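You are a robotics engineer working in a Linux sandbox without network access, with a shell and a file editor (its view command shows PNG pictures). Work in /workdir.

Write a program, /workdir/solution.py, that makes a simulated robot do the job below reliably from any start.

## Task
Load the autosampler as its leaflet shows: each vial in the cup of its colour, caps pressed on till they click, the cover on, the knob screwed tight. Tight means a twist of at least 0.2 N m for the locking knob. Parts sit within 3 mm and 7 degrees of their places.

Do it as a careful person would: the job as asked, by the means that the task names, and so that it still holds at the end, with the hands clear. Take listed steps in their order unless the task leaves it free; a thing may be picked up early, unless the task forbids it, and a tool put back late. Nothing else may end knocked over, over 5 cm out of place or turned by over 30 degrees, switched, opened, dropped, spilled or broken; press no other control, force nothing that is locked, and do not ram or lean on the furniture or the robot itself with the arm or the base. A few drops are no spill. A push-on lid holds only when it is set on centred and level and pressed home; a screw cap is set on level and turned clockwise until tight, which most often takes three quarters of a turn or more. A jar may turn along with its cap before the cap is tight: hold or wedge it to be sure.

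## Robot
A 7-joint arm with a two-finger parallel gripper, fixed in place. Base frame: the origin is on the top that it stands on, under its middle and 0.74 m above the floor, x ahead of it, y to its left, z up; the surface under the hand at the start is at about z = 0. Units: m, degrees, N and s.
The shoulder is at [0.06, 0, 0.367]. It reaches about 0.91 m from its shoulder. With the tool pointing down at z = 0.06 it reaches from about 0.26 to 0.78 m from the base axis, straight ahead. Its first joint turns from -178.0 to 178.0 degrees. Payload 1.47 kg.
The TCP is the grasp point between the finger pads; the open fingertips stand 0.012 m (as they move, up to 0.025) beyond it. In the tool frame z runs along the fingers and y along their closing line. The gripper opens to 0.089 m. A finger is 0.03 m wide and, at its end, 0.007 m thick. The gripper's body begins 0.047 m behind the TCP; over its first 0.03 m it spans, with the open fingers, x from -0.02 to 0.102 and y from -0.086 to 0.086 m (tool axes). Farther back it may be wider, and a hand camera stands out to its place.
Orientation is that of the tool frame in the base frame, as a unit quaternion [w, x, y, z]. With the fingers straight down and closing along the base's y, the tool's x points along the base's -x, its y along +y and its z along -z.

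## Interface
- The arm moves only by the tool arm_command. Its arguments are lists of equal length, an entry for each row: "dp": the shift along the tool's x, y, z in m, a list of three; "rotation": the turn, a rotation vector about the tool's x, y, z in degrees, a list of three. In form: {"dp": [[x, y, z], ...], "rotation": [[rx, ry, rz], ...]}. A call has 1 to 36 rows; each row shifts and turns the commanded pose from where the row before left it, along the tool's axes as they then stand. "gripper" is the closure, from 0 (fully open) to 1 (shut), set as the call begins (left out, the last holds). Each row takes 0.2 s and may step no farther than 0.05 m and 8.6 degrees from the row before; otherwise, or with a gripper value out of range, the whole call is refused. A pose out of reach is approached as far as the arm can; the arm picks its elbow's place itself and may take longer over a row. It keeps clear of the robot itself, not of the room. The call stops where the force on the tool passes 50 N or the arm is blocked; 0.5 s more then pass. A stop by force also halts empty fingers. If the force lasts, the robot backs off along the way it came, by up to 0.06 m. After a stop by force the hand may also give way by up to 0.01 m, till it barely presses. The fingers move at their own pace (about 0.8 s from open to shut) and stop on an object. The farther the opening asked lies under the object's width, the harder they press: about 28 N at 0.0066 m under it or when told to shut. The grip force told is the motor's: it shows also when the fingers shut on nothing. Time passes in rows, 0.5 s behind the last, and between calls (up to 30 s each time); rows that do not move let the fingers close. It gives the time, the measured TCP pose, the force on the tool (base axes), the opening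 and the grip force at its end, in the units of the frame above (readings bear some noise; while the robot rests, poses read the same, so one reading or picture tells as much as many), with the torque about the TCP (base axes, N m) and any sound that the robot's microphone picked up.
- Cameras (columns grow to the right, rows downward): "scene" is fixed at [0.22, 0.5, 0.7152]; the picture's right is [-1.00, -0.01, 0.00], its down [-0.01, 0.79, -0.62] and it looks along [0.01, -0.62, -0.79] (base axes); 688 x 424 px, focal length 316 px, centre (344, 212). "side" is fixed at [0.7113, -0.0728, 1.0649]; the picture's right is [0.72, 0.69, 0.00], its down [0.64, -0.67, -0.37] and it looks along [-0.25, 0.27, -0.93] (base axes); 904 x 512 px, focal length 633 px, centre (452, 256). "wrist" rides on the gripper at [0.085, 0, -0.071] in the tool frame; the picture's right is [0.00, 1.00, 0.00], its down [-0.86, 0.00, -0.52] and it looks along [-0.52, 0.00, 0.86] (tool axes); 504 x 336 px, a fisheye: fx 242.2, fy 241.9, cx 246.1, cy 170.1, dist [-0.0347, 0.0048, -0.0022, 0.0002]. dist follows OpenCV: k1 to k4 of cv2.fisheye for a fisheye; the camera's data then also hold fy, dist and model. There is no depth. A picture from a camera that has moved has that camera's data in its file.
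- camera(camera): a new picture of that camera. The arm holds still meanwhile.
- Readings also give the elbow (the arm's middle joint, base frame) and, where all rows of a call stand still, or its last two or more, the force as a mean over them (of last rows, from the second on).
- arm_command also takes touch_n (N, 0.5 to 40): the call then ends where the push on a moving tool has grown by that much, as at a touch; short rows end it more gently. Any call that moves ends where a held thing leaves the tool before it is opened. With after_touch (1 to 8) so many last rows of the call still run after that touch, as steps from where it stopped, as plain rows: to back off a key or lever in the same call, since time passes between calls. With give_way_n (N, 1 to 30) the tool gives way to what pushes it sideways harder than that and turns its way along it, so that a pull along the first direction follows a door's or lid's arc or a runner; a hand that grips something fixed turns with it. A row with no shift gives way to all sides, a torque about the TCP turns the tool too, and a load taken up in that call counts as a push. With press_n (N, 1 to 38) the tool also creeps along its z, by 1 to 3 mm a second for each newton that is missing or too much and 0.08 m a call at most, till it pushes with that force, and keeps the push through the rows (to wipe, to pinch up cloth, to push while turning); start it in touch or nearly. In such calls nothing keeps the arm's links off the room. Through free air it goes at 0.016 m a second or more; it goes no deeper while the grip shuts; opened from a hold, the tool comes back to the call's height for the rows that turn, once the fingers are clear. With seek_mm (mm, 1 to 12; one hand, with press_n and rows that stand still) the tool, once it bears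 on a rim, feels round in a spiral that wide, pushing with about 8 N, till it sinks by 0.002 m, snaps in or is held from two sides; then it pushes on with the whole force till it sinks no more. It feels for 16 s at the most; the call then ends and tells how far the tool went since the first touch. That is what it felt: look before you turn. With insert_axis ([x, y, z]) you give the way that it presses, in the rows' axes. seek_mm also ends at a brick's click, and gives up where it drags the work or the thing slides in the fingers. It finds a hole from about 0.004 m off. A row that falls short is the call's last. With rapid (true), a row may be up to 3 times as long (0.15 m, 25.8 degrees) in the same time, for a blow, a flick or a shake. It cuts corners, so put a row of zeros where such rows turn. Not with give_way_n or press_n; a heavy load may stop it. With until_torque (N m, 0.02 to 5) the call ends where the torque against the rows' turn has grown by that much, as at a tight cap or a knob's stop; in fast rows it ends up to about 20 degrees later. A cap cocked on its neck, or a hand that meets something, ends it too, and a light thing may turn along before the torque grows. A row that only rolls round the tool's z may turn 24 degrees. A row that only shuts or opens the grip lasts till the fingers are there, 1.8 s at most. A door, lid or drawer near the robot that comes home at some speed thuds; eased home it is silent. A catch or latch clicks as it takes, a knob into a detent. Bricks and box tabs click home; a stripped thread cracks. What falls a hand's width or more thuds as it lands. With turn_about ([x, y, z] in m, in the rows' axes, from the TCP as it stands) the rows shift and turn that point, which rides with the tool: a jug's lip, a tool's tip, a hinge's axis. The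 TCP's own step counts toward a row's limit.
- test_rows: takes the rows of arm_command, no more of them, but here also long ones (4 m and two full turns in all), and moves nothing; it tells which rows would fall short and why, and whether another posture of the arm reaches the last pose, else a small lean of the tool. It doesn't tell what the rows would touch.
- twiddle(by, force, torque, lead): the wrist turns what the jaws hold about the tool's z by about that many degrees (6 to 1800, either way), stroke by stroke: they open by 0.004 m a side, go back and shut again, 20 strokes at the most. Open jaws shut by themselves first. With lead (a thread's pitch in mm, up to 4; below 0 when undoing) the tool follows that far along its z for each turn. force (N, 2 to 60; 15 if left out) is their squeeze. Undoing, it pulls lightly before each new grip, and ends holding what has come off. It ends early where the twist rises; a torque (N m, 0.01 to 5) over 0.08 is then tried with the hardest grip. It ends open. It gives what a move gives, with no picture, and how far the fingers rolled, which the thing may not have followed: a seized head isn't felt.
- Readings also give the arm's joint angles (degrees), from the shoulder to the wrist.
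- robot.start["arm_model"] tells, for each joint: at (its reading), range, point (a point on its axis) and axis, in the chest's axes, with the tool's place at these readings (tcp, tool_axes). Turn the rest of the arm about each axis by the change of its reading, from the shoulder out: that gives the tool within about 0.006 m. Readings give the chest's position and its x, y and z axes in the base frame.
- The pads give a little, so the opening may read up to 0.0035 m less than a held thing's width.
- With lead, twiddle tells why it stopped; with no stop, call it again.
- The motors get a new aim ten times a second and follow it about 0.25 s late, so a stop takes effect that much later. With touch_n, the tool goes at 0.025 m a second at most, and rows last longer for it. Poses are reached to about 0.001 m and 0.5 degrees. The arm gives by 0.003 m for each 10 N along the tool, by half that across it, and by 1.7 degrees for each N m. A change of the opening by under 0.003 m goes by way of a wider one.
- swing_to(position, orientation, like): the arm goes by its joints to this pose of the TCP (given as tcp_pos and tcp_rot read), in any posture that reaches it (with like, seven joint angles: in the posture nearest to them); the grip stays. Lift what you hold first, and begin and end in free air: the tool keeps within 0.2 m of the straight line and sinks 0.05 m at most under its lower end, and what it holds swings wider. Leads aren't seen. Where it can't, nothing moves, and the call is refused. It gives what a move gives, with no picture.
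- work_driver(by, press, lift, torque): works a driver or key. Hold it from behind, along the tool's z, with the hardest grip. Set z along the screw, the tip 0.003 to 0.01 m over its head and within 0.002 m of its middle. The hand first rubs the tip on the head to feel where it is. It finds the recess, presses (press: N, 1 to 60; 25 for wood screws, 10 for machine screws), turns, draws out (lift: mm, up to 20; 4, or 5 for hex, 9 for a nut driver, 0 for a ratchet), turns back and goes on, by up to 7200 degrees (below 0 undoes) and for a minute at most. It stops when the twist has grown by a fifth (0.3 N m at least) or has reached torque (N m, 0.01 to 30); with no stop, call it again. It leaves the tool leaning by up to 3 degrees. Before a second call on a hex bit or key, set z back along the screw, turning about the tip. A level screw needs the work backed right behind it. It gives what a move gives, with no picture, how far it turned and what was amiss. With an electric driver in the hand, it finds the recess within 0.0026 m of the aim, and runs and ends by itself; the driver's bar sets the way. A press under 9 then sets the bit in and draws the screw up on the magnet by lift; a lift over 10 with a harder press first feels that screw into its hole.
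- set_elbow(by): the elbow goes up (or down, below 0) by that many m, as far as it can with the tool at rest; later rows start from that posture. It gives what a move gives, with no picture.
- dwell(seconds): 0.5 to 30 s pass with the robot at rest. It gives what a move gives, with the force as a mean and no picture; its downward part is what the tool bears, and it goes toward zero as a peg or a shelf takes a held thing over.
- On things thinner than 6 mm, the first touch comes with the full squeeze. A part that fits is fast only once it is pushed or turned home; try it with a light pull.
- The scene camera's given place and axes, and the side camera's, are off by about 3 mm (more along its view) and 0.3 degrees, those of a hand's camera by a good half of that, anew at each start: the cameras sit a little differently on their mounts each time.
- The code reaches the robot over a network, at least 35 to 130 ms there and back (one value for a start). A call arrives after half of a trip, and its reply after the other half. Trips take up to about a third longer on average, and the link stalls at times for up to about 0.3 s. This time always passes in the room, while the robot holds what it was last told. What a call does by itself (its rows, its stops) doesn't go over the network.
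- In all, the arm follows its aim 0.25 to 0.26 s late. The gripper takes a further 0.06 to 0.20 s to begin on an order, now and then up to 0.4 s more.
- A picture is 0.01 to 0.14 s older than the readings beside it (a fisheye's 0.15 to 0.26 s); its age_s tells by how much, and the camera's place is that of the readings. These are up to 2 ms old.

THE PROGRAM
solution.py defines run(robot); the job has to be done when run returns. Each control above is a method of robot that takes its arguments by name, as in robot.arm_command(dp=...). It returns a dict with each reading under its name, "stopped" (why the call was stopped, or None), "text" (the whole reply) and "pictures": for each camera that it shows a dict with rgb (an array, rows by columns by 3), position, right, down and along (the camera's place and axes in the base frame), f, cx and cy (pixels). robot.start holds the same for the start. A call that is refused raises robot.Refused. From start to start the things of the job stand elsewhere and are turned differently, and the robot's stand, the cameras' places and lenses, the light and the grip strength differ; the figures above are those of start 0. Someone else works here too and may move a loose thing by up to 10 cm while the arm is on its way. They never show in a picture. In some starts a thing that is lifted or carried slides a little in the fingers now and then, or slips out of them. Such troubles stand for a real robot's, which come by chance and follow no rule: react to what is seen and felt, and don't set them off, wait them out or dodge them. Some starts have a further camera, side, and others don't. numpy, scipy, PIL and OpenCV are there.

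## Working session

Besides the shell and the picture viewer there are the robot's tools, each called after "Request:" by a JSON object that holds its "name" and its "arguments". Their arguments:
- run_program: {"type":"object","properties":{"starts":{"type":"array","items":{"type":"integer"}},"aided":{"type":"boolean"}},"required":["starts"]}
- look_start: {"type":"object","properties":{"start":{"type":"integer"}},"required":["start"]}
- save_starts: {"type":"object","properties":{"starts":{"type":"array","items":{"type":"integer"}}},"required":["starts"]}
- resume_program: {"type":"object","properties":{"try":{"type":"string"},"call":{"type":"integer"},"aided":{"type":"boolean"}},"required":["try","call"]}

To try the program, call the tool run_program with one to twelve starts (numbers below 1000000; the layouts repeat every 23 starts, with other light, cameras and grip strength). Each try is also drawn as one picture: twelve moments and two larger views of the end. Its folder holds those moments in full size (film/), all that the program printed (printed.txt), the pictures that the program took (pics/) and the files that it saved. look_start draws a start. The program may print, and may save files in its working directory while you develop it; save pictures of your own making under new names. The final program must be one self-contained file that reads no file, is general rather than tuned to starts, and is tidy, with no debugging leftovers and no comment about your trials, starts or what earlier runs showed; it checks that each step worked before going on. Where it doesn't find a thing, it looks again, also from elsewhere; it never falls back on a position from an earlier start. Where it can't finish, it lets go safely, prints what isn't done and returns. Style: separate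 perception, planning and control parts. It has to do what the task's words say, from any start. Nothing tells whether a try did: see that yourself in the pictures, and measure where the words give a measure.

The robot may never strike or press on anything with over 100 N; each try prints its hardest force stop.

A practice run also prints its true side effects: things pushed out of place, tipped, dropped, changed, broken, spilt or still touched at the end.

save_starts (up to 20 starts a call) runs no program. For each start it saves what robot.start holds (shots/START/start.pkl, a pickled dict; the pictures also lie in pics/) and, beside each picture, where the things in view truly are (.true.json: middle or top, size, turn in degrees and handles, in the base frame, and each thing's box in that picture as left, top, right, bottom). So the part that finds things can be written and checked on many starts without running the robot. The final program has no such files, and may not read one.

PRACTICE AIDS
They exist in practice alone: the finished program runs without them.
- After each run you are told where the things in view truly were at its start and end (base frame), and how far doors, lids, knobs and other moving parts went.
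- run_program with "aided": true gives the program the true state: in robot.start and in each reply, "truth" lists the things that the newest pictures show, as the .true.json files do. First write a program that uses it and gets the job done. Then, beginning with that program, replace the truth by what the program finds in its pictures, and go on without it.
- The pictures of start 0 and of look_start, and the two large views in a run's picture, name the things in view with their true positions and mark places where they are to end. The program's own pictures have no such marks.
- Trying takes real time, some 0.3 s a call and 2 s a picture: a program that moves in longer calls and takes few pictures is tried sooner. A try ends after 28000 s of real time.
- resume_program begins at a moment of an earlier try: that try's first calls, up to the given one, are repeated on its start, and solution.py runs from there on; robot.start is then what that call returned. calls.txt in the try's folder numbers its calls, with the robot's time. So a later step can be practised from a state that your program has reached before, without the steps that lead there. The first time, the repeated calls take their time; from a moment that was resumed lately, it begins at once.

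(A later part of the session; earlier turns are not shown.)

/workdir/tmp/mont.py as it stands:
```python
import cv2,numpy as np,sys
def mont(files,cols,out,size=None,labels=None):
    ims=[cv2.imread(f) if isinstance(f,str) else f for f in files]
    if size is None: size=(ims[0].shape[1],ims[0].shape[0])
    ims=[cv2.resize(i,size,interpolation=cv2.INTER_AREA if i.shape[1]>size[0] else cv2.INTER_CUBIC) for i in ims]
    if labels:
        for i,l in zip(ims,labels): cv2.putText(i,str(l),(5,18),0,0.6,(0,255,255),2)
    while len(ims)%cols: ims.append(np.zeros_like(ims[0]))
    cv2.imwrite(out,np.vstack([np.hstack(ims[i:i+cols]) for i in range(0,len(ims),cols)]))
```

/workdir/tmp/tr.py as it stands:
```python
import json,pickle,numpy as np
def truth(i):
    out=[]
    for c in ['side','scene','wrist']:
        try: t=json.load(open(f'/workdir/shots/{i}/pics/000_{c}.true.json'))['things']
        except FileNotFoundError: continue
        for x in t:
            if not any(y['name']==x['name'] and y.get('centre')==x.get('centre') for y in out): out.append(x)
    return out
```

```bash
cd /workdir; cat dev/p2_view.py dev/p3_parts.py
```

```text
# =============================================================================
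# Perception: pictures and outline fitting
# =============================================================================

def sample(image, pixels):
    """Interpolated values of an image at an array of pixel positions."""
    flat = np.asarray(pixels, np.float32).reshape(-1, 2)
    rows = len(flat) // 1024 + 1
    padded = np.zeros((rows * 1024, 2), np.float32)
    padded[:len(flat)] = flat
    values = cv2.remap(image, padded.reshape(rows, 1024, 2), None, cv2.INTER_LINEAR)
    return values.reshape(rows * 1024, -1)[:len(flat)].reshape(np.shape(pixels)[:-1] + image.shape[2:])


def behind_boxes(points, eye, boxes):
    """Whether the line of sight from the eye to each point crosses a box."""
    way = (points - eye)[:, None, :] + 1e-9
    a, b = (boxes[:, 0] - eye) / way, (boxes[:, 1] - eye) / way
    enter, leave = np.minimum(a, b).max(-1), np.maximum(a, b).min(-1)
    return ((enter < leave) & (enter > 0) & (enter < 1)).any(-1)


def behind_solids(points, eye, solids, margin):
    """Whether the line of sight from each point to the eye crosses a cylinder."""
    if not len(solids):
        return np.zeros(len(points), bool)
    solids = np.asarray(solids, float)
    way = (eye - points)[:, None, :] + 1e-9
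    a = (solids[:, 3] - margin - points[:, None, 2]) / way[..., 2]
    b = (solids[:, 4] + margin - points[:, None, 2]) / way[..., 2]
    enter, leave = np.maximum(np.minimum(a, b), 0.0), np.minimum(np.maximum(a, b), 1.0)
    offset = points[:, None, :2] - solids[:, :2]
    nearest = np.clip(-(offset * way[..., :2]).sum(-1) / (way[..., :2] ** 2).sum(-1), enter, leave)
    miss = np.linalg.norm(offset + nearest[..., None] * way[..., :2], axis=-1)
    return ((enter < leave) & (miss < solids[:, 2] + margin)).any(-1)


class View:
    """One picture with its camera. A wrist picture also knows the hand in it."""

    def __init__(self, picture, gap=None, mount_error=np.eye(4)):
        axes = np.array([picture["right"], picture["down"], picture["along"]], float).T
        self.given = frame(picture["position"], Rotation.from_matrix(axes).as_matrix())
        self.pose = self.given @ mount_error
        self.focal = np.array([picture["f"], picture.get("fy", picture["f"])], float)
        self.centre = np.array([picture["cx"], picture["cy"]], float)
        self.lens = np.array(picture["dist"], float) if picture.get("model") == "fisheye" else None
        self.rgb = np.asarray(picture["rgb"], np.float32)
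        self.gap = gap

    @property
    def eye(self):
        return self.pose[:3, 3]

    @property
    def tool(self):
        return self.given @ inverse(CAMERA_MOUNT)

    def _distort(self, angle):
        return 1.0 + np.polyval(np.append(self.lens[::-1], 0.0), angle ** 2)

    def project(self, points, pose=None):
        local = apply(inverse(self.pose if pose is None else pose), points)
        if self.lens is None:
            return local[..., :2] / np.maximum(local[..., 2:], 1e-3) * self.focal + self.centre
        radial = np.hypot(local[..., 0], local[..., 1]) + 1e-12
        angle = np.minimum(np.arctan2(radial, local[..., 2]), 1.5)
        return local[..., :2] * (angle * self._distort(angle) / radial)[..., None] * self.focal + self.centre

    def rays(self, pixels):
        flat = (np.asarray(pixels, float) - self.centre) / self.focal
        radial = np.linalg.norm(flat, axis=-1, keepdims=True) + 1e-12
        if self.lens is None:
            angle = np.arctan(radial)
        else:
            angle = radial
            for _ in range(5):
                angle = radial / self._distort(angle)
        return np.concatenate([flat / radial * np.sin(angle), np.cos(angle)], -1) @ self.pose[:3, :3].T

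    def on_plane(self, pixels, height):
        """Where the pixels' rays meet a level plane; far away if they point upward."""
        rays = self.rays(pixels)
        return self.eye + rays * (height - self.eye[2]) / np.minimum(rays[..., 2:], -1e-3)

    def pixel_size(self, point):
        return float(np.linalg.norm(point - self.eye) / self.focal[0])

    def in_frame(self, pixels):
        rows, columns = self.rgb.shape[:2]
        inside = ((pixels > 3) & (pixels < (columns - 4, rows - 4))).all(-1)
        if self.lens is not None:
            inside &= np.linalg.norm(pixels - (columns / 2, rows / 2), axis=-1) < 0.475 * columns
        return inside

    def sees(self, points, margin=0.002):
        """Whether points are in the frame and not behind the hand, grown by the margin."""
        seen = self.in_frame(self.project(points))
        if self.gap is not None:
            to_tool = inverse(self.tool)
            boxes = hand_boxes(self.gap)[:9] + np.array([-margin, margin])[:, None]
            seen &= ~behind_boxes(apply(to_tool, points), apply(to_tool, self.eye), boxes)
        return seen

    def white(self):
        """The colour of the light, from the pale and nearly grey pixels."""
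        colours = self.rgb[::4, ::4].reshape(-1, 3)
        brightness = colours.mean(1)
        grey = colours[np.ptp(colours, axis=1) <= np.maximum(0.3 * brightness, 8.0)]
        return np.median(grey[grey.mean(1) >= np.percentile(grey.mean(1), 80)], 0) + 1.0

    def gradients(self):
        smooth = cv2.GaussianBlur(self.rgb, (0, 0), 0.6)
        return [cv2.Scharr(smooth, -1, dx, 1 - dx) / 32.0 for dx in (1, 0)]

    def edge_field(self):
        """Edge direction as a doubled-angle vector, of length 1 on any clear edge."""
        gx, gy = self.gradients
        xx, yy, xy = (gx * gx).sum(-1), (gy * gy).sum(-1), (gx * gy).sum(-1)
        floor = max(8.0 * float(np.percentile((xx + yy)[self.rgb.sum(-1) > 60], 35)), 6.0)
        return np.dstack([xx - yy, 2 * xy]) / (xx + yy + floor)[..., None]

    def clutter(self):
        """How much edge of all directions lies round each pixel: high at small things, low along lines."""
        length = cv2.GaussianBlur(np.linalg.norm(self.edge_field, axis=-1), (0, 0), 6.0)
        return length - np.linalg.norm(cv2.GaussianBlur(self.edge_field, (0, 0), 6.0), axis=-1)


def contour(shape, eye, spacing):
    """Points and tangents of the edges that a shape shows to an eye in its frame."""
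    points, tangents = [], []
    for x, y, radius, z in shape.rings:
        angles = np.linspace(0, 2 * np.pi, int(np.clip(6.3 * radius / spacing, 10, 90)), endpoint=False)
        outward = np.stack([np.cos(angles), np.sin(angles), 0 * angles], -1)
        points.append((x, y, z) + radius * outward)
        tangents.append(np.cross(UP, outward))
    lines = list(shape.lines)
    for x, y, radius, bottom, top in shape.solids:
        distance = level_distance(eye, (x, y))
        if distance > 1.5 * radius and top - bottom > 0.009:
            for side in (-1, 1):
                angle = bearing(eye[:2] - (x, y)) + side * np.degrees(np.arccos(radius / distance))
                foot = (x, y, 0.0) + radius * heading(angle)
                lines.append((foot + bottom * UP, foot + top * UP))
    for start, end in np.array(lines, float).reshape(-1, 2, 3):
        seen_length = np.linalg.norm(np.cross(end - start, unit(eye - start)))
        count = int(min(seen_length / spacing, 40))
        points.append(start + ((np.arange(count) + 0.5) / max(count, 1))[:, None] * (end - start))
        tangents.append(np.tile(unit(end - start), (count, 1)))
    points, tangents = np.concatenate(points), np.concatenate(tangents)
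    shown = ~behind_solids(points, eye, shape.solids, -0.0008)
    return points[shown], tangents[shown]


def unobstructed(view, points, others, held=False):
    """Which points show in a view, given the other (shape, pose) pairs around."""
    shown = view.sees(points, -0.002 if held else 0.002)
    for shape, pose in others:
        local, eye = apply(inverse(pose), points), apply(inverse(pose), view.eye)
        shown &= ~behind_solids(local, eye, shape.solids, 0.001)
        if shape.boxes:
            shown &= ~behind_boxes(local, eye, np.array(shape.boxes))
    return shown


def outline(shape, pose, view, others=(), held=False):
    """The visible edge points of a shape, their normals in the picture, and the visible share."""
    points, tangents = contour(shape, apply(inverse(pose), view.eye), 2.5 * view.pixel_size(pose[:3, 3]))
    shown = unobstructed(view, apply(pose, points), others, held)
    points, tangents = points[shown], tangents[shown]
    along = unit(view.project(apply(pose, points + 1e-4 * tangents)) - view.project(apply(pose, points)))
    return points, along[:, ::-1] * (1, -1), float(shown.mean())


def edge_agreement(view, pixels, normals):
    """How well the picture's edges follow an outline: 1 for a full match, 0 for none."""
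    doubled = np.stack([normals[:, 0] ** 2 - normals[:, 1] ** 2, 2 * normals[:, 0] * normals[:, 1]], -1)
    return (sample(view.edge_field, pixels) * doubled).sum(-1).mean(-1)


def match(shape, pose, views, shifts=np.zeros((1, 3)), others=(), held=False):
    """Edge agreement of a shape for each shift, averaged over the views that show it."""
    total, weights = np.zeros(len(shifts)), 0.0
    for view in views:
        points, normals, share = outline(shape, pose, view, others, held)
        if share > 0.3 and len(points) > 8:
            probes = view.project(apply(pose, points) + 0.001 * np.eye(4, 3, -1)[:, None])
            pixels = probes[0] + np.tensordot(shifts / 0.001, probes[1:] - probes[0], 1)
            weight = share * np.sqrt(len(points))
            total += weight * edge_agreement(view, pixels, normals)
            weights += weight
    return total / max(weights, 1e-9)


def nearest_edges(view, pixels, normals, reach):
    """Offset to the best edge along each normal, in pixels, and a weight for it."""
    steps = spread(reach + 0.5, 0.25)
    probes = pixels[:, None] + steps[:, None] * normals[:, None]
    gx, gy = (sample(image, probes) for image in view.gradients)
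    nx, ny = normals[:, None, :1], normals[:, None, 1:]
    across = np.linalg.norm(gx * nx + gy * ny, axis=-1)
    along = np.linalg.norm(gx * ny - gy * nx, axis=-1)
    before, middle, after = across[:, :-4], across[:, 2:-2], across[:, 4:]
    peaks = (middle >= before) & (middle >= after) & (middle > 1.5 * along[:, 2:-2])
    merit = peaks * np.sqrt(middle) * np.exp(-(steps[2:-2] / reach) ** 2)
    at = np.arange(len(pixels)), merit.argmax(1)
    bend = np.minimum(before[at] - 2 * middle[at] + after[at], -1e-6)
    offset = steps[2:-2][at[1]] + np.clip(0.25 * (before[at] - after[at]) / bend, -0.5, 0.5)
    return offset, peaks[at] * middle[at] / (middle[at] + 6.0)


@dataclass
class Unknown:
    """A shape whose pose is sought. Each row of play is a twist by which it may be off."""
    shape: Shape
    pose: np.ndarray
    play: np.ndarray
    others: tuple = ()
    held: bool = False


def play(x=0.0, y=0.0, z=0.0, roll=0.0, pitch=0.0, yaw=0.0):
    rows = np.diag([x, y, z, roll, pitch, yaw])
    return rows[rows.any(1)]


def fit(unknowns, views, mount_play=play(), reaches=(3.0, 2.0, 1.5, 1.2)):
    """Move the unknowns, and the camera on its mount, until the outlines lie on the edges."""
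    starts, cameras = [u.pose for u in unknowns], [view.pose for view in views]
    plays = [u.play for u in unknowns] + [mount_play]
    cuts = np.cumsum([len(rows) for rows in plays])

    def moves(values):
        return [twist(part @ rows) for part, rows in zip(np.split(values, cuts[:-1]), plays)]

    def misses(values, pairs):
        *own, mount = moves(values)
        return np.concatenate([
            ((views[v].project(apply(starts[k] @ own[k], points), cameras[v] @ mount) - edges) * normals).sum(1)
            for k, v, points, normals, edges, _ in pairs])

    values = np.zeros(cuts[-1])
    for reach in reaches:
        pairs = []
        for (k, unknown), (v, view) in itertools.product(enumerate(unknowns), enumerate(views)):
            points, normals, _ = outline(unknown.shape, unknown.pose, view, unknown.others, unknown.held)
            if len(points) > 5:
                pixels = view.project(apply(unknown.pose, points))
                offsets, weights = nearest_edges(view, pixels, normals, reach)
                pairs.append((k, v, points, normals, pixels + offsets[:, None] * normals, weights))
        if not pairs:
            return
        miss, strength = misses(values, pairs), np.concatenate([pair[-1] for pair in pairs])
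        slopes = np.stack([misses(values + 0.01 * row, pairs) - miss for row in np.eye(len(values))], 1) / 0.01
        step = np.zeros_like(values)
        for _ in range(5):
            weights = strength / (1 + ((miss + slopes @ step) / (0.35 * reach)) ** 2)
            weighted = slopes.T * weights
            step = -np.linalg.solve(weighted @ slopes + np.eye(len(values)), weighted @ miss + values)
        values = values + step
        *own, mount = moves(values)
        for unknown, start, move in zip(unknowns, starts, own):
            unknown.pose = start @ move
        for view, camera in zip(views, cameras):
            view.pose = camera @ mount


def refine(shape, pose, views, rows, others=(), held=False):
    unknown = Unknown(shape, pose, rows, others, held)
    fit([unknown], views)
    return unknown.pose


def slide(shape, pose, views, reach, others=()):
    """The level shift of a shape, within reach, that matches the views best."""
    step = max(1.2 * min(view.pixel_size(pose[:3, 3]) for view in views), reach / 20)
    shifts = grid(spread(reach, step), spread(reach, step), [0.0])
    scores = match(shape, pose, views, shifts, others)
    return shifted(pose, shifts[scores.argmax()]), float(scores.max())


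def rough_station(views):
    """Where the dark tray with its white housing best explains the pictures."""
    cell, half = 0.008, 55
    xs, ys = np.arange(-0.7, 1.45, cell), np.arange(-1.3, 1.3, cell)
    points = grid(xs, ys, [0.02])
    evidence = np.zeros(len(points), np.float32)
    for view in views:
        seen = view.sees(points)
        colours = sample(cv2.GaussianBlur(view.rgb, (0, 0), 1.0), view.project(points[seen])) + 5.0
        brightness = colours.mean(1)
        light = brightness > np.percentile(brightness, 75)
        balanced = colours / np.median(colours[light] / brightness[light, None], 0)
        grey = np.exp(-(np.ptp(balanced, axis=1) / brightness / 0.2) ** 2)
        evidence[seen] += grey * np.tanh(3.0 * np.log(brightness / (0.55 * np.median(brightness[light]))))
    evidence = evidence.reshape(len(xs), len(ys))
    offsets = grid(spread(half * cell, cell), spread(half * cell, cell), [0.0])
    distance = np.hypot(points[:, 0], points[:, 1]).reshape(evidence.shape)
    best = (-np.inf, None)
    for yaw in np.arange(0.0, 360.0, 3.0):
        x, y, _ = (offsets @ turn(z=yaw)).T
        beyond = np.maximum.reduce([TRAY[0] - x, x - TRAY[1], TRAY[2] - y, y - TRAY[3]])
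        template = np.where(beyond < 0, -1.0, (beyond < 0.05) * 1.0)
        template[np.maximum(abs(x), abs(y)) < HOUSING_HALF] = 3.0
        side = int(np.sqrt(len(template)))
        scores = cv2.filter2D(evidence, -1, template.reshape(side, side).astype(np.float32),
                              borderType=cv2.BORDER_CONSTANT)
        scores[(distance < 0.25) | (distance > 0.9)] = -np.inf
        i, j = np.unravel_index(scores.argmax(), scores.shape)
        if scores[i, j] > best[0]:
            best = (scores[i, j], frame([xs[i], ys[j], 0.0], turn(z=yaw)))
    return best[1]


# =============================================================================
# Perception: finding the parts
# =============================================================================

SHAPES = {"carousel": CAROUSEL, "cover": COVER, "vial": VIAL, "cap": CAP, "knob": KNOB}


@dataclass(eq=False)
class Part:
    kind: str
    pose: np.ndarray
    score: float = 1.0
    colour: str = ""

    @property
    def shape(self):
        return SHAPES[self.kind]

    @property
    def middle(self):
        return apply(self.pose, self.shape.height / 2 * UP)

    @property
    def lean(self):
        return angle_between(self.pose[:3, 2], UP)


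def floor_under(station, points):
    """Height of what a thing stands on: the bench, the tray or the housing."""
    x, y, _ = apply(inverse(station), points).T
    on_tray = (x > TRAY[0]) & (x < TRAY[1]) & (y > TRAY[2]) & (y < TRAY[3])
    return np.select([np.maximum(abs(x), abs(y)) < HOUSING_HALF, on_tray], [HOUSING_TOP, TRAY_FLOOR], 0.0)


def resting(shape, spot, lean=0.0, yaw=0.0):
    """Pose of a shape over a spot on the floor: upright (0), on its side (90) or upside down (180)."""
    rise = shape.radius if lean == 90.0 else shape.height / 2
    return frame(spot + rise * UP, turn(z=yaw) @ turn(y=lean)) @ frame(-shape.height / 2 * UP)


def nearest_views(views, point, count=5):
    showing = [view for view in views if view.sees(point[None])[0]]
    return sorted(showing, key=lambda view: view.pixel_size(point))[:count]


def busy_spots(views, station, others, middle, reach):
    """Spots on the floor, about 18 mm apart, where the pictures show something."""
    points = middle * (1, 1, 0) + grid(spread(reach, 0.004), spread(reach, 0.004), [0.0])
    x, y, _ = apply(inverse(station), points).T
    free = (x > BENCH[0]) & (x < BENCH[1]) & (y > BENCH[2]) & (y < BENCH[3])
    free &= (y < LEAFLET_FOOT) | (x < LEAFLET_X[0]) | (x > LEAFLET_X[1])
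    points = points[free & (np.linalg.norm((points - middle)[:, :2], axis=1) < reach)]
    points[:, 2] = floor_under(station, points)
    probes, total, weights = points + 0.012 * UP, np.zeros(len(points)), np.zeros(len(points))
    for view in views:
        distance = np.linalg.norm(probes - view.eye, axis=1)
        near = np.flatnonzero(distance < 0.5)
        near = near[unobstructed(view, probes[near], others)]
        total[near] += sample(view.clutter, view.project(probes[near])) / distance[near] ** 3
        weights[near] += 1.0 / distance[near] ** 3
    clutter, spots = total / np.maximum(weights, 1e-9), []
    while len(points) and clutter.max() > 0.22:
        spots.append(points[clutter.argmax()])
        clutter[np.linalg.norm((points - spots[-1])[:, :2], axis=1) < 0.016] = 0.0
    return spots


def try_at(kind, spot, views, station, others, lean=0.0, yaws=(0.0,), reach=0.012):
    """The best fit of a part that rests near a spot."""
    shape, views = SHAPES[kind], nearest_views(views, spot + 0.012 * UP)
    if not views:
        return Part(kind, frame(spot), 0.0)
    pose, score = max((slide(shape, resting(shape, spot, lean, yaw), views, reach, others) for yaw in yaws),
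                      key=lambda found: found[1])
    part = Part(kind, pose, score)
    rise = floor_under(station, part.middle) - spot[2]
    if abs(rise) > 0.001 and reach > 0.008:
        spot = part.middle * (1, 1, 0) + (spot[2] + rise) * UP
        return try_at(kind, spot, views, station, others, lean, yaws, 0.008)
    return part


def colour_samples(part, views, others):
    """Colours of the points of a part's skin that face the cameras."""
    outward = np.array([heading(angle) for angle in range(0, 360, 15)])
    points = np.concatenate([radius * outward + z * UP for radius, z, _ in part.shape.skin])
    normals = np.concatenate([np.tile(UP, (24, 1)) if up else outward for _, _, up in part.shape.skin])
    points, normals = apply(part.pose, points), normals @ part.pose[:3, :3].T
    colours = []
    for view in nearest_views(views, part.middle):
        shown = ((unit(view.eye - points) * normals).sum(1) > 0.3) & unobstructed(view, points, others)
        colours.append(sample(view.rgb, view.project(points[shown])) / view.white)
    return np.concatenate(colours) if colours else np.zeros((0, 3))
```

```bash
cd /workdir; cat dev/p4_plan.py dev/p5_ctrl.py dev/hook.py dev/devutil.py
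```

```text
# =============================================================================
# Planning
# =============================================================================

SHOULDER = np.array([0.06, 0.0, 0.0])
TRAVEL_HEIGHT, SWING_HEIGHT = 0.215, 0.28
ROLL_LIMIT, SWIVEL_LIMIT = 150.0, 55.0


def tool_pose(position, yaw, tilt=0.0):
    """Fingers down, the camera's side toward yaw, the tips tilted toward that side."""
    return frame(position, turn(z=yaw) @ np.diag([1.0, -1.0, -1.0]) @ turn(y=tilt))


def yaw_of(tool):
    return wrap(bearing(tool[:2, 1]) + 90.0)


def tilt_of(tool):
    return float(np.degrees(np.arctan2(tool[2, 0], -tool[2, 2])))


def azimuth(position):
    return bearing(position[:3] - SHOULDER)


def roll_of(tool):
    """The tool's yaw from the arm's own direction, which the last joint has to give."""
    return wrap(yaw_of(tool) - azimuth(tool[:3, 3]))


def backed_off(tool, distance):
    return tool @ frame([0.0, 0.0, -distance])


def at_height(tool, height):
    return shifted(tool, (height - tool[2, 3]) * UP)


def straight_path(start, goal, step=0.04, step_turn=7.5):
    spin = rotation_between(start, goal)
    shift = goal[:3, 3] - start[:3, 3]
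    count = int(np.ceil(max(np.linalg.norm(shift) / step, np.linalg.norm(spin) / step_turn, 1e-6)))
    return [frame(start[:3, 3] + share * shift, start[:3, :3] @ turn(*(share * spin)))
            for share in np.arange(1, count + 1) / count]


def sweeping_path(start, goal):
    """Poses round the arm's first axis, turning the tool the way that its last joint allows."""
    ends = np.array([(level_distance(tool[:3, 3], SHOULDER), azimuth(tool[:3, 3]), tool[2, 3],
                      roll_of(tool), tilt_of(tool)) for tool in (start, goal)])
    change = ends[1] - ends[0]
    length = np.linalg.norm([change[0], np.radians(change[1]) * ends[:, 0].max(), change[2]])
    count = int(np.ceil(max(length / 0.04, np.hypot(change[1] + change[3], change[4]) / 7.5, 1e-6)))
    stops = ends[0] + (np.arange(1, count) / count)[:, None] * change
    return [tool_pose(SHOULDER + radius * heading(way) + z * UP, way + roll, tilt)
            for radius, way, z, roll, tilt in stops] + [goal]


class Kinematics:
    """The arm's joints, solved for many poses at once in the posture with the elbow up."""

    def __init__(self, start):
        model = start["arm_model"]
        chest = frame(start["chest position"], np.array(start["chest axes"]).T)
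        self.zero, self.limits = np.radians(model["at"]), np.radians(model["range"])
        self.points = apply(chest, model["point"])
        self.axes = unit(np.array(model["axis"]) @ chest[:3, :3].T)
        self.tool = chest @ frame(model["tcp"], np.array(model["tool_axes"]).T)

    def forward(self, angles):
        pose = np.tile(np.eye(4), (len(angles), 1, 1))
        points, axes = [], []
        for point, axis, change in zip(self.points, self.axes, (angles - self.zero).T):
            points.append(pose[:, :3, :3] @ point + pose[:, :3, 3])
            axes.append(pose[:, :3, :3] @ axis)
            joint = np.tile(np.eye(4), (len(angles), 1, 1))
            joint[:, :3, :3] = Rotation.from_rotvec(np.outer(change, axis)).as_matrix()
            joint[:, :3, 3] = point - joint[:, :3, :3] @ point
            pose = pose @ joint
        return pose @ self.tool, np.stack(points, 1), np.stack(axes, 1)

    def solve(self, tools):
        """Joint angles for each pose, and how far they keep from their limits (below 0: out of reach)."""
        angles = np.radians([(azimuth(t[:3, 3]), 25, 0, 110, 0, 45, -roll_of(t)) for t in tools])
        tools = np.array(tools)
        calm = np.zeros((len(tools), 1, 7))
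        calm[:, 0, 2], calm[:, 0, 4] = 0.02, 0.0
        for _ in range(25):
            reached, points, axes = self.forward(angles)
            spin = Rotation.from_matrix(tools[:, :3, :3] @ reached[:, :3, :3].transpose(0, 2, 1)).as_rotvec()
            error = np.hstack([tools[:, :3, 3] - reached[:, :3, 3], 0.3 * spin, -0.02 * angles[:, 2:3]])
            motion = np.concatenate([np.cross(axes, reached[:, None, :3, 3] - points), 0.3 * axes], 2)
            slopes = np.concatenate([motion.transpose(0, 2, 1), calm], 1)
            back = slopes.transpose(0, 2, 1)
            step = np.linalg.solve(back @ slopes + 2e-5 * np.eye(7), back @ error[..., None])[..., 0]
            angles = np.clip(angles + np.clip(step, -0.3, 0.3), *self.limits.T)
        angles, limits = np.degrees(angles), np.degrees(self.limits)
        margin = np.minimum(angles - limits[:, 0], limits[:, 1] - angles)
        margin[:, 3] = np.minimum(margin[:, 3], angles[:, 3] - 35.0)
        margin[:, [4, 6]] -= 15.0
        return angles, np.where(np.linalg.norm(error[:, :6], axis=1) < 5e-4, margin.min(1), -1.0)


def box_distance(points, low, high):
    beyond = np.maximum(np.array(low) - points, points - np.array(high))
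    return np.linalg.norm(np.maximum(beyond, 0.0), axis=-1) + np.minimum(beyond.max(-1), 0.0)


def solid_distance(points, solid):
    x, y, radius, bottom, top = solid
    outward = np.hypot(points[..., 0] - x, points[..., 1] - y) - radius
    beyond = np.maximum(bottom - points[..., 2], points[..., 2] - top)
    return np.hypot(np.maximum(outward, 0), np.maximum(beyond, 0)) + np.minimum(np.maximum(outward, beyond), 0)


@functools.lru_cache
def hand_points(gap):
    """Points over the surface of the hand and the wrist."""
    clouds = []
    wrist = np.array([[(-0.05, -0.05, -0.30), (0.05, 0.05, -0.17)]])
    for low, high in np.concatenate([hand_boxes(gap), wrist]):
        step = 0.006 if high[2] > -0.03 else 0.011 if high[2] > -0.07 else 0.025
        points = grid(*(np.linspace(a, b, int(np.ceil((b - a) / step)) + 1) for a, b in zip(low, high)))
        clouds.append(points[box_distance(points, low, high) > -1e-6])
    return np.concatenate(clouds)


def shape_points(shape):
    """Points over the side of each of a shape's cylinders."""
    return np.array([(x, y, z) + radius * heading(angle) for x, y, radius, bottom, top in shape.solids
                     for z in np.linspace(bottom, top, 4) for angle in np.arange(0, 360, 0.4 / radius)])


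class Surroundings:
    """What the hand has to keep clear of: the fixtures and the given (shape, pose) pairs."""

    def __init__(self, station, things):
        self.to_station = inverse(station)
        self.things = [(shape, pose[:3, 3], inverse(pose)) for shape, pose in things]
        self.to_leaflet = inverse(station @ frame([0.0, LEAFLET_FOOT, 0.0], turn(x=-LEAFLET_LEAN)))

    def over_floor(self, points):
        """Height of the lowest point over the bench, the tray or its lip."""
        x, y, z = apply(self.to_station, points).T
        beyond = np.maximum.reduce([TRAY[0] - x, x - TRAY[1], TRAY[2] - y, y - TRAY[3]])
        floor = np.select([beyond > 0.003, beyond > -TRAY_LIP_WIDTH - 0.003], [0.0, TRAY_LIP], TRAY_FLOOR)
        return float((z - floor).min())

    def clearance(self, points):
        """Distance from the points to the nearest fixture or thing."""
        local = apply(self.to_station, points)
        half = HOUSING_HALF
        gaps = [box_distance(local, (-half, -half, -1.0), (half, half, HOUSING_TOP)),
                solid_distance(local, (0, 0, 0.050, 0.0, PLATTER_TOP)),
                solid_distance(local, (0, 0, 0.006, 0.0, SPINDLE_TOP)),
                WALL_Y - local[:, 1] - 0.01,
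                box_distance(apply(self.to_leaflet, points), (LEAFLET_X[0], 0.0, -0.1),
                             (LEAFLET_X[1], 0.2, LEAFLET_LENGTH)) - 0.006,
                box_distance(points, *STAND.boxes[0]) - 0.003,
                solid_distance(points, (0.0, 0.0, 0.115, -1.0, 0.1)),
                solid_distance(points, (*SHOULDER[:2], 0.075, 0.1, 0.5))]
        low, high = points.min(0), points.max(0)
        for shape, position, to_shape in self.things:
            if box_distance(position, low, high) < shape.radius + shape.height + 0.02:
                near = apply(to_shape, points[np.linalg.norm(points - position, axis=1) < shape.radius + 0.09])
                gaps += [solid_distance(near, solid) for solid in shape.solids if len(near)]
        return float(min(gap.min() for gap in gaps))

    def hand_clearance(self, tools, gap):
        """The least clearance of the hand over these poses; below 0 if it would touch the floor."""
        points = np.concatenate([apply(tool, hand_points(round(gap, 3))) for tool in tools])
        height = self.over_floor(points)
        return self.clearance(points) if height > 0.0008 else height - 0.001


def best_pose(kinematics, options, judge, tries=60):
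    """The best of some (cost, tool poses) options that the arm reaches; judge adds a cost or gives None."""
    if not options:
        return None
    margins = kinematics.solve([tool for _, tools in options for tool in tools])[1]
    margins = margins.reshape(len(options), -1).min(1)
    reachable = sorted(((cost + 2.0 * max(0.0, 12.0 - margin), index)
                        for index, ((cost, _), margin) in enumerate(zip(options, margins)) if margin > 2.0))
    best = (np.inf, None)
    for cost, index in reachable:
        if cost >= best[0]:
            break
        extra = judge(options[index][1])
        if extra is not None and cost + extra < best[0]:
            best = (cost + extra, options[index][1])
    return best[1]


def plan_look(kinematics, surroundings, target, distance, roll=0.0, tilt=0.0):
    """A pose, near this roll and tilt, whose picture has the target in its free upper part."""
    options = []
    for own_roll, own_tilt, stretch in grid(spread(ROLL_LIMIT, 15.0), np.arange(-30, 51, 10), [1.0, 1.25, 1.5]):
        tool = tool_pose((0, 0, 0), azimuth(target) + own_roll, own_tilt)
        in_tool = CAMERA_MOUNT[:3, 3] + distance * stretch * (turn(y=-19.0) @ UP)
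        tool = shifted(tool, target - tool[:3, :3] @ in_tool)
        if abs(roll_of(tool)) <= ROLL_LIMIT:
            options.append((0.3 * abs(own_roll - roll) + abs(own_tilt - tilt) + 80 * (stretch - 1), [tool]))
    found = best_pose(kinematics, options, lambda tools: 0.0 if surroundings.hand_clearance(
        [tools[0], shifted(tools[0], 0.06 * UP)], FULL_GAP) > 0.015 else None)
    return found and found[0]


# =============================================================================
# Control
# =============================================================================

class Trouble(Exception):
    """A step did not go as planned; the job looks again and decides what to do."""


class Arm:
    """Moves the tool to poses in the base frame and takes pictures."""

    def __init__(self, robot):
        self.robot = robot
        self.kinematics = Kinematics(robot.start)
        self.mount_error = np.eye(4)
        self.reading_error = np.zeros(3)
        self.reading = robot.start

    @property
    def pose(self):
        w, x, y, z = self.reading["tcp_rot"]
        return frame(np.array(self.reading["tcp_pos"]) + self.reading_error,
                     Rotation.from_quat([x, y, z, w]).as_matrix())

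    @property
    def gap(self):
        return self.reading["finger_gap"]

    def call(self, name, **arguments):
        self.reading = getattr(self.robot, name)(**arguments)
        return self.reading

    def look(self):
        view = View(self.robot.camera(camera="wrist")["pictures"]["wrist"], self.gap, self.mount_error)
        self.reading_error = view.tool[:3, 3] - self.reading["tcp_pos"]
        return view

    def follow(self, path, rest=2, **options):
        """Run rows through the poses of a path, then rest. Tells why it was stopped, if it was."""
        rows = [np.r_[(inverse(a) @ b)[:3, 3], rotation_between(a, b)] for a, b in zip([self.pose] + path, path)]
        rows = np.array(rows + [np.zeros(6)] * rest)
        for first in range(0, len(rows), 36):
            part = rows[first:first + 36]
            self.call("arm_command", dp=part[:, :3].tolist(), rotation=part[:, 3:].tolist(), **options)
            if self.reading["stopped"]:
                break
        return self.reading["stopped"]

    def is_at(self, goal, tolerance):
        return (np.linalg.norm(self.pose[:3, 3] - goal[:3, 3]) < tolerance
                and np.linalg.norm(rotation_between(self.pose, goal)) < max(0.4, 400 * tolerance))

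    def aim_for(self, goal):
        """The goal, but with the tool's present turn if that is near enough, as turning adds scatter."""
        near = np.linalg.norm(rotation_between(self.pose, goal)) < 0.6
        return frame(goal[:3, 3], self.pose[:3, :3]) if near else goal

    def settle(self, goal, tolerance=0.0005):
        for _ in range(4):
            miss = (goal - self.pose)[:3, 3] * (1.0, 1.0, 0.6)
            if np.linalg.norm(miss) < tolerance and np.linalg.norm(rotation_between(self.pose, goal)) < 0.6:
                break
            self.follow(straight_path(self.pose, self.aim_for(goal)))

    def set_gap(self, gap):
        self.follow([], rest=1, gripper=float(np.clip(1.0 - gap / FULL_GAP, 0.0, 1.0)))

    def swing(self, goal):
        """Go up, by the joints to above the goal in the posture with the elbow up, and down."""
        self.follow(straight_path(self.pose, at_height(self.pose, max(self.pose[2, 3], SWING_HEIGHT))), rest=0)
        above = at_height(goal, max(goal[2, 3], SWING_HEIGHT))
        angles, _ = self.kinematics.solve([above])
        x, y, z, w = Rotation.from_matrix(goal[:3, :3]).as_quat().tolist()
        try:
            self.call("swing_to", position=above[:3, 3].tolist(), orientation=[w, x, y, z], like=angles[0].tolist())
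        except self.robot.Refused as refusal:
            raise Trouble(f"no way to swing there: {refusal}")
        self.follow(straight_path(self.pose, goal))

    def travel(self, goal, height=TRAVEL_HEIGHT):
        """Go up, across and down to a pose."""
        if abs(self.reading["joint angles"][2]) < SWIVEL_LIMIT:
            above = [at_height(tool, max(height, tool[2, 3])) for tool in (self.pose, goal)]
            self.follow(straight_path(self.pose, above[0]) + sweeping_path(*above) + straight_path(above[1], goal))
        if not self.is_at(goal, 0.012):
            self.swing(goal)
        if not self.is_at(goal, 0.012):
            raise Trouble("the arm does not get there")




# ---- development log
import json as _json, time as _time
np.set_printoptions(precision=4, suppress=True, linewidth=170)
_call, _look = Arm.call, Arm.look
_log = open("log.txt", "a")
_n = [0]
def log(*a):
    print(*a, file=_log, flush=True)
def _logged_call(self, name, **k):
    r = _call(self, name, **k); _n[0] += 1
    skip = ('text', 'pictures', 'truth', 'tcp_pos', 'tcp_rot', 'ft_force', 'wrist_torque', 'finger_gap', 'grip_force', 'joint angles', 'elbow', 'chest position', 'chest axes', 'clock', 'stopped', 'mean force', "joints allow a turn about the tool's z of")
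    extra = {a: (b[:260] if isinstance(b, str) else b) for a, b in r.items() if a not in skip}
    opts = {a: (np.round(b, 3).tolist() if not isinstance(b, bool) else b) for a, b in k.items() if a not in ('dp', 'rotation', 'position', 'orientation', 'like')}
    log('  #%d %.1f %s n%d %s ->' % (_n[0], r['clock'], name[:5], len(k.get('dp', [])), opts or ''), np.round(self.pose[:3, 3] * 1e3, 1), 'r%.0f t%.1f' % (roll_of(self.pose), tilt_of(self.pose)),
        'F', r.get('mean force', r['ft_force']), 'Tz', r['wrist_torque'][2], 'g%.1f/%.0f' % (r['finger_gap'] * 1e3, r['grip_force']), 'q3=%d' % r['joint angles'][2], extra or '')
    return r
_pics = [0]
def _logged_look(self):
    v = _look(self); _n[0] += 1; _pics[0] += 1; v.number = _pics[0]
    log('  #%d picture %d' % (_n[0], _pics[0]))
    with open('views.jsonl', 'a') as f:
        f.write(_json.dumps(dict(gap=self.gap, mount=self.mount_error.tolist(), clock=self.reading['clock'])) + '\n')
    return v
Arm.call, Arm.look = _logged_call, _logged_look
import sys,json,glob,pickle,time,os,subprocess
sys.path.insert(0,'/workdir/tmp')
from mont import mont
for _f in sorted(glob.glob('/workdir/dev/p[0-9]_*.py')): exec(compile(open(_f).read(),_f,'exec'))
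np.set_printoptions(precision=4,suppress=True,linewidth=170)
def loadpic(path):
    d=json.load(open(path[:-4]+'.json')); d['rgb']=cv2.imread(path)[...,::-1].copy(); return d
def draw(view,items,scale=2,crop=None):
    im=cv2.resize(np.clip(view.rgb,0,255).astype(np.uint8)[...,::-1],None,fx=scale,fy=scale,interpolation=cv2.INTER_CUBIC)
    for it in items:
        s,p=it[:2]
        pts,_,_=outline(s,p,view,held=len(it)>2 and it[2] is True)
        if len(pts)==0: continue
        uv=(view.project(apply(p,pts))+0.5)*scale-0.5
        for u in uv: cv2.circle(im,(int(u[0]*16),int(u[1]*16)),12,(255,0,255),-1,cv2.LINE_AA,4)
        if len(it)>2 and isinstance(it[2],str): cv2.putText(im,it[2],(int(uv[:,0].max()),int(uv[:,1].min())),0,0.45,(0,255,255),1)
    if crop is not None:
        c=((view.project(np.array(crop[0]))+0.5)*scale).astype(int); h=crop[1]
        im=cv2.copyMakeBorder(im,h,h,h,h,0)[max(c[1],0):max(c[1],0)+2*h,max(c[0],0):max(c[0],0)+2*h]
        if im.shape[:2]!=(2*h,2*h): im=np.zeros((2*h,2*h,3),np.uint8)
    return im
from tr import truth
def true_station(i):
    cov=[x for x in truth(i%23) if x['name']=='carousel cover'][0]
    return frame(cov['centre'][:2]+[0],turn(z=cov['yaw']))@frame([-0.195,-0.025,0])
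def load_run(d):
    meta=[json.loads(l) for l in open(d+'/views.jsonl')]
    p=d+'/pics' if os.path.isdir(d+'/pics') else d
    f=sorted(glob.glob(p+'/*wrist.png'))
    if f and f[0].endswith('000_wrist.png'): f=f[1:]
    V=[View(loadpic(x),m['gap'],np.array(m['mount'])) for x,m in zip(f,meta)]
    return V
def start_views(i):
    return [View(loadpic(x),0.089 if 'wrist' in x else None) for x in sorted(glob.glob(f'/workdir/data/s{i}/000_*.png'))]
```

```bash
cd /workdir; cat dev/e4.py dev/e6.py dev/e7.py dev/e8.py; cat tmp/lg.sh tmp/lastm.py tmp/tr.py tmp/c1.py; ls tmp runs; tail -5 runs/013_start0/calls.txt
```

```text
def run(robot):
    arm = Arm(robot)
    views = [View(p, arm.gap if n == 'wrist' else None) for n, p in robot.start['pictures'].items()]
    station = rough_station(views)
    log('station', station.tolist())
    world = Surroundings(station, [])
    here = apply(station, [0, 0, 0.06])
    plan = [(here, 0.30, 0, 0), (here, 0.21, -130, 10), (here, 0.21, -45, -15), (here, 0.21, 45, 15), (here, 0.21, 130, -10)]
    for k, (x, y) in enumerate([(-0.3, 0.0), (-0.27, -0.25), (0, -0.25), (0.27, -0.25), (0.36, 0.02)]):
        for roll in ((60, -60) if k % 2 == 0 else (-60, 60)):
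            plan.append((apply(station, [x, y, 0.01]), 0.32, roll, 0))
    for target, d, roll, tilt in plan:
        t = _time.time(); pose = plan_look(arm.kinematics, world, target, d, roll, tilt)
        log('look', target, roll, tilt, round(_time.time() - t, 2), None if pose is None else np.round(arm.kinematics.solve([pose])[0][0]))
        if pose is None: continue
        try: arm.travel(pose); arm.look()
        except Trouble as e: log('TROUBLE', e)
def run(robot):
    arm = Arm(robot)
    arm.mount_error = frame(CAMERA_MOUNT[:3,:3].T @ np.array([0.0015, 0.0002, -0.001])); arm.look()
    S = frame([0.4509, 0.3253, 0])
    V = np.array([0.3727, 0.2054, 0.006])
    g = tool_pose(V + 0.049 * UP, 45)
    arm.set_gap(0.04)
    arm.travel(shifted(g, 0.06 * UP)); v = arm.look()
    P = refine(VIAL, frame(V), [v], play(.002, .002)); log('vial', P[:3, 3]); g = tool_pose(P[:3, 3] + 0.049 * UP, 45)
    arm.follow(straight_path(arm.pose, g), touch_n=5); arm.settle(g); arm.look()
    arm.set_gap(0.0); arm.look()
    held = inverse(arm.pose) @ frame(P[:3, 3]); log('held', held[:3, 3])
    cup = apply(S, CUP_PLACES[1]) + (PLATTER_TOP + CUP_TOP + 0.005) * UP
    top = tool_pose(cup, -45); top = shifted(top, -top[:3, :3] @ held[:3, 3])
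    arm.travel(top); arm.look()
    for off in (0, 0.001, 0.002, -0.002, 0.003):
        log('OFFSET', off)
        goal = shifted(top, top[:3, 0] * off); arm.settle(goal)
        arm.follow(straight_path(arm.pose, shifted(arm.pose, -0.032 * UP), step=0.008), touch_n=4); log('  miss', (arm.pose - top)[:3, 3] * 1e3); arm.look()
        if off != 0.003: arm.follow(straight_path(arm.pose, at_height(arm.pose, top[2, 3])))
    arm.follow([], rest=3, press_n=10, seek_mm=5); log('  miss', (arm.pose - top)[:3, 3] * 1e3); arm.look()
    arm.set_gap(0.032)
    arm.follow(straight_path(arm.pose, at_height(arm.pose, 0.18))); arm.look()
    # cap
    Cp = np.array([0.3606, 0.1593, 0.006])
    g = tool_pose(Cp + (0.025 + 0.002) * UP, 20)
    arm.set_gap(0.04)
    arm.travel(shifted(g, 0.06 * UP)); v = arm.look()
    P = refine(CAP, frame(Cp), [v], play(.002, .002)); log('cap', P[:3, 3]); g = tool_pose(P[:3, 3] + 0.027 * UP, 20)
    arm.follow(straight_path(arm.pose, g), touch_n=5); arm.settle(g); arm.look()
    arm.set_gap(0.0); arm.look()
    held = inverse(arm.pose) @ frame(P[:3, 3]); log('held', held[:3, 3])
    top = tool_pose(apply(S, CUP_PLACES[1]) + (PLATTER_TOP + CUP_FLOOR + 0.052 + 0.005) * UP, -45); top = shifted(top, -top[:3, :3] @ held[:3, 3])
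    arm.travel(top); arm.look()
    for off in (0.004, 0.003, 0.002, -0.002, 0.001, 0):
        log('OFFSET', off)
        goal = shifted(top, top[:3, 0] * off); arm.settle(goal)
        arm.follow(straight_path(arm.pose, shifted(arm.pose, -0.02 * UP), step=0.005), touch_n=3); log('  miss', (arm.pose - top)[:3, 3] * 1e3); arm.look()
        if off != 0: arm.follow(straight_path(arm.pose, at_height(arm.pose, top[2, 3])))
    for f in (5, 10, 15, 20, 25, 30):
        arm.follow([], rest=5, press_n=f); log('  miss', (arm.pose - top)[:3, 3] * 1e3)
    arm.look()
    arm.set_gap(0.032)
    arm.follow(straight_path(arm.pose, at_height(arm.pose, 0.18))); arm.look()
def run(robot):
    arm = Arm(robot)
    arm.mount_error = frame(CAMERA_MOUNT[:3,:3].T @ np.array([0.0015, 0.0002, -0.001])); arm.look()
    S = frame([0.4507, 0.3253, 0])
    V = np.array([0.6457, 0.3503, 0.006])
    g = tool_pose(V + 0.031 * UP, 30)
    arm.set_gap(0.06)
    arm.travel(shifted(g, 0.06 * UP)); v = arm.look()
    P = refine(COVER, frame(V), [v], play(.002, .002)); log('cover', P[:3, 3]); g = tool_pose(P[:3, 3] + 0.031 * UP, 30)
    arm.follow(straight_path(arm.pose, g), touch_n=5); arm.settle(g)
    arm.set_gap(0.0); arm.look()
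    held = inverse(arm.pose) @ frame(P[:3, 3]); log('held', held[:3, 3])
    top = tool_pose(S[:3, 3] + (SPINDLE_TOP + 0.005) * UP, 30); top = shifted(top, -top[:3, :3] @ held[:3, 3])
    arm.travel(top); arm.look()
    for off in (0.0015, -0.0015, 0):
        log('OFFSET', off)
        goal = shifted(top, top[:3, 0] * off); arm.settle(goal)
        arm.follow(straight_path(arm.pose, shifted(arm.pose, -0.04 * UP), step=0.002), touch_n=4); log('  miss', (arm.pose - top)[:3, 3] * 1e3); arm.look()
        if off != 0: arm.follow(straight_path(arm.pose, at_height(arm.pose, top[2, 3])))
    arm.follow([], rest=3, press_n=10, seek_mm=4); log('  miss', (arm.pose - top)[:3, 3] * 1e3); arm.look()
    arm.set_gap(0.052)
    arm.follow(straight_path(arm.pose, at_height(arm.pose, 0.22))); arm.look()
    Cp = np.array([0.742, 0.167, 0.006])
    g = tool_pose(Cp + 0.028 * UP, 20)
    arm.set_gap(0.046)
    arm.travel(shifted(g, 0.06 * UP)); v = arm.look()
    P = refine(KNOB, slide(KNOB, frame(Cp), [v], 0.006)[0], [v], play(.002, .002)); log('knob', P[:3, 3]); g = tool_pose(P[:3, 3] + 0.029 * UP, 20)
    arm.follow(straight_path(arm.pose, g), touch_n=5); arm.settle(g)
    arm.set_gap(0.0); arm.look()
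    held = inverse(arm.pose) @ frame(P[:3, 3]); log('held', held[:3, 3])
    top = tool_pose(S[:3, 3] + (SPINDLE_TOP + 0.005) * UP, 40 + 135); top = shifted(top, -top[:3, :3] @ held[:3, 3])
    arm.travel(top); arm.look(); arm.settle(top)
    arm.follow(straight_path(arm.pose, shifted(arm.pose, -0.02 * UP), step=0.002), touch_n=3); log('  miss', (arm.pose - top)[:3, 3] * 1e3); arm.look()
    for k in range(6):
        arm.call('arm_command', dp=[[0, 0, 0]] * 6, rotation=[[0, 0, 7.5]] * 6, press_n=5, until_torque=0.3); log('  miss', (arm.pose - top)[:3, 3] * 1e3)
    arm.look()
def run(robot):
    arm = Arm(robot)
    g = tool_pose([0.5, 0.0, 0.25], 0)
    arm.swing(g)
    out = open('steps.jsonl', 'w')
    def mv(tag, d, n=1, still=2, **k):
        p0 = np.array(arm.reading['tcp_pos']); R = arm.pose[:3, :3]
        r = arm.call('arm_command', dp=[(R.T @ np.array(d) / n).tolist()] * n + [[0, 0, 0]] * still, rotation=[[0, 0, 0]] * (n + still), **k)
        out.write(_json.dumps(dict(tag=tag, d=list(d), p0=p0.tolist(), p=r['tcp_pos'], q=r['tcp_rot'])) + '\n'); out.flush()
    for i in range(20): mv('x0.2', (0.0002, 0, 0))
    for i in range(16): mv('y0.5', (0, 0.0005, 0))
    for i in range(24): mv('z10n1', (0, 0, 0.01 * (-1) ** i))
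    for i in range(24): mv('z10n10', (0, 0, 0.01 * (-1) ** i), n=10)
    for i in range(24): mv('z10touch', (0, 0, 0.01 * (-1) ** i), n=2, touch_n=4)
    for i in range(24): mv('z80n2', (0, 0, 0.08 * (-1) ** i), n=2)
    for i in range(24): mv('z80n16', (0, 0, 0.08 * (-1) ** i), n=16)
    for i in range(24): mv('z80n2s0', (0, 0, 0.08 * (-1) ** i), n=2, still=0)
#!/bin/sh
grep -v picture $1/log.txt | sed 's/the force on the tool changed by as much.*/TOUCH/; s/; the commanded pose is now the measured one//; s/arm_c //' | cut -c1-330
import sys,glob; sys.path.insert(0,'/workdir/tmp')
from mont import *
d=sys.argv[1]; a,b=int(sys.argv[2]),int(sys.argv[3]); s=float(sys.argv[4]); cols=int(sys.argv[5])
f=sorted(glob.glob(d+'/pics/*wrist.png'))[a:b]
mont(f,cols,sys.argv[6] if len(sys.argv)>6 else '/workdir/tmp/m1.png',size=(int(504*s),int(336*s)),labels=[x.split('/')[-1][:-10] for x in f])
import json,pickle,numpy as np
def truth(i):
    out=[]
    for c in ['side','scene','wrist']:
        try: t=json.load(open(f'/workdir/shots/{i}/pics/000_{c}.true.json'))['things']
        except FileNotFoundError: continue
        for x in t:
            if not any(y['name']==x['name'] and y.get('centre')==x.get('centre') for y in out): out.append(x)
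    return out
exec(open('/workdir/dev/devutil.py').read())
out={}
for i in range(23):
    V=load_run(f'data/s{i}'); st=rough_station(start_views(i)); T=true_station(i); t=time.time()
    vs=V[:5]
    best=max((slide(STATION,st@frame(rotation=turn(z=a)),vs[:1],0.016) for a in (-3,-1.5,0,1.5,3)),key=lambda r:r[1])
    st=refine(STATION,best[0],vs[:1],play(.003,.003,yaw=1.5))
    dr=Unknown(DRIVE,st,play(.003,.003,yaw=2)); tr=Unknown(Shape((),(),STATION.lines[4:]),st,play(.003,.003,yaw=2))
    fit([dr],vs,play(.002,.002,.002,.2,.2,.2),reaches=(4,3,3,2,1.5,1.2,1.2))
    M=inverse(vs[0].given)@vs[0].pose
    e=inverse(T)@dr.pose
    res=[(refine(DRIVE,dr.pose,[v],play(.003,.003))-dr.pose)[:2,3]*1e3 for v in vs]
    print(i,round(time.time()-t,1),round(best[1],2),'err',np.round(e[:2,3]*1e3,2),round(bearing(e[:2,0]),2),'st',round(bearing((inverse(T)@st)[:2,0]),2),'mount',np.round(CAMERA_MOUNT[:3,:3]@M[:3,3]*1e3,2),np.round(rotation_between(np.eye(4),M),2),'res',np.round(np.abs(res).max(),2),round(match(DRIVE,dr.pose,vs)[0],2))
    out[i]=(dr.pose,M)
pickle.dump(out,open('tmp/cal.pkl','wb'))
runs:
003_start0
004_start0
005_start0
006_start0
007_start0
008_start1
008_start2
009_start0
009_start1
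009_start10
009_start11
009_start2
009_start3
009_start4
009_start5
009_start6
009_start7
009_start8
009_start9
010_start12
010_start13
010_start14
010_start15
010_start16
010_start17
010_start18
010_start19
010_start20
010_start21
010_start22
011_start0
012_start0
013_start0
014_start0

tmp:
c1.py
c2.py
c3.py
c4.py
c5.py
c6.py
c7.py
c8.py
cal.pkl
cam.py
cand.pkl
col.pkl
geo1.py
geo2.py
geo3.py
last.sh
lastm.py
lg.sh
m1.png
m2.png
mont.py
o1.txt
o2.txt
t1.py
t2.py
t3.py
t4.py
tr.py
204 262.7 s arm_command
205 264.4 s arm_command
206 266.2 s arm_command
207 268.0 s arm_command
208 268.1 s camera
```

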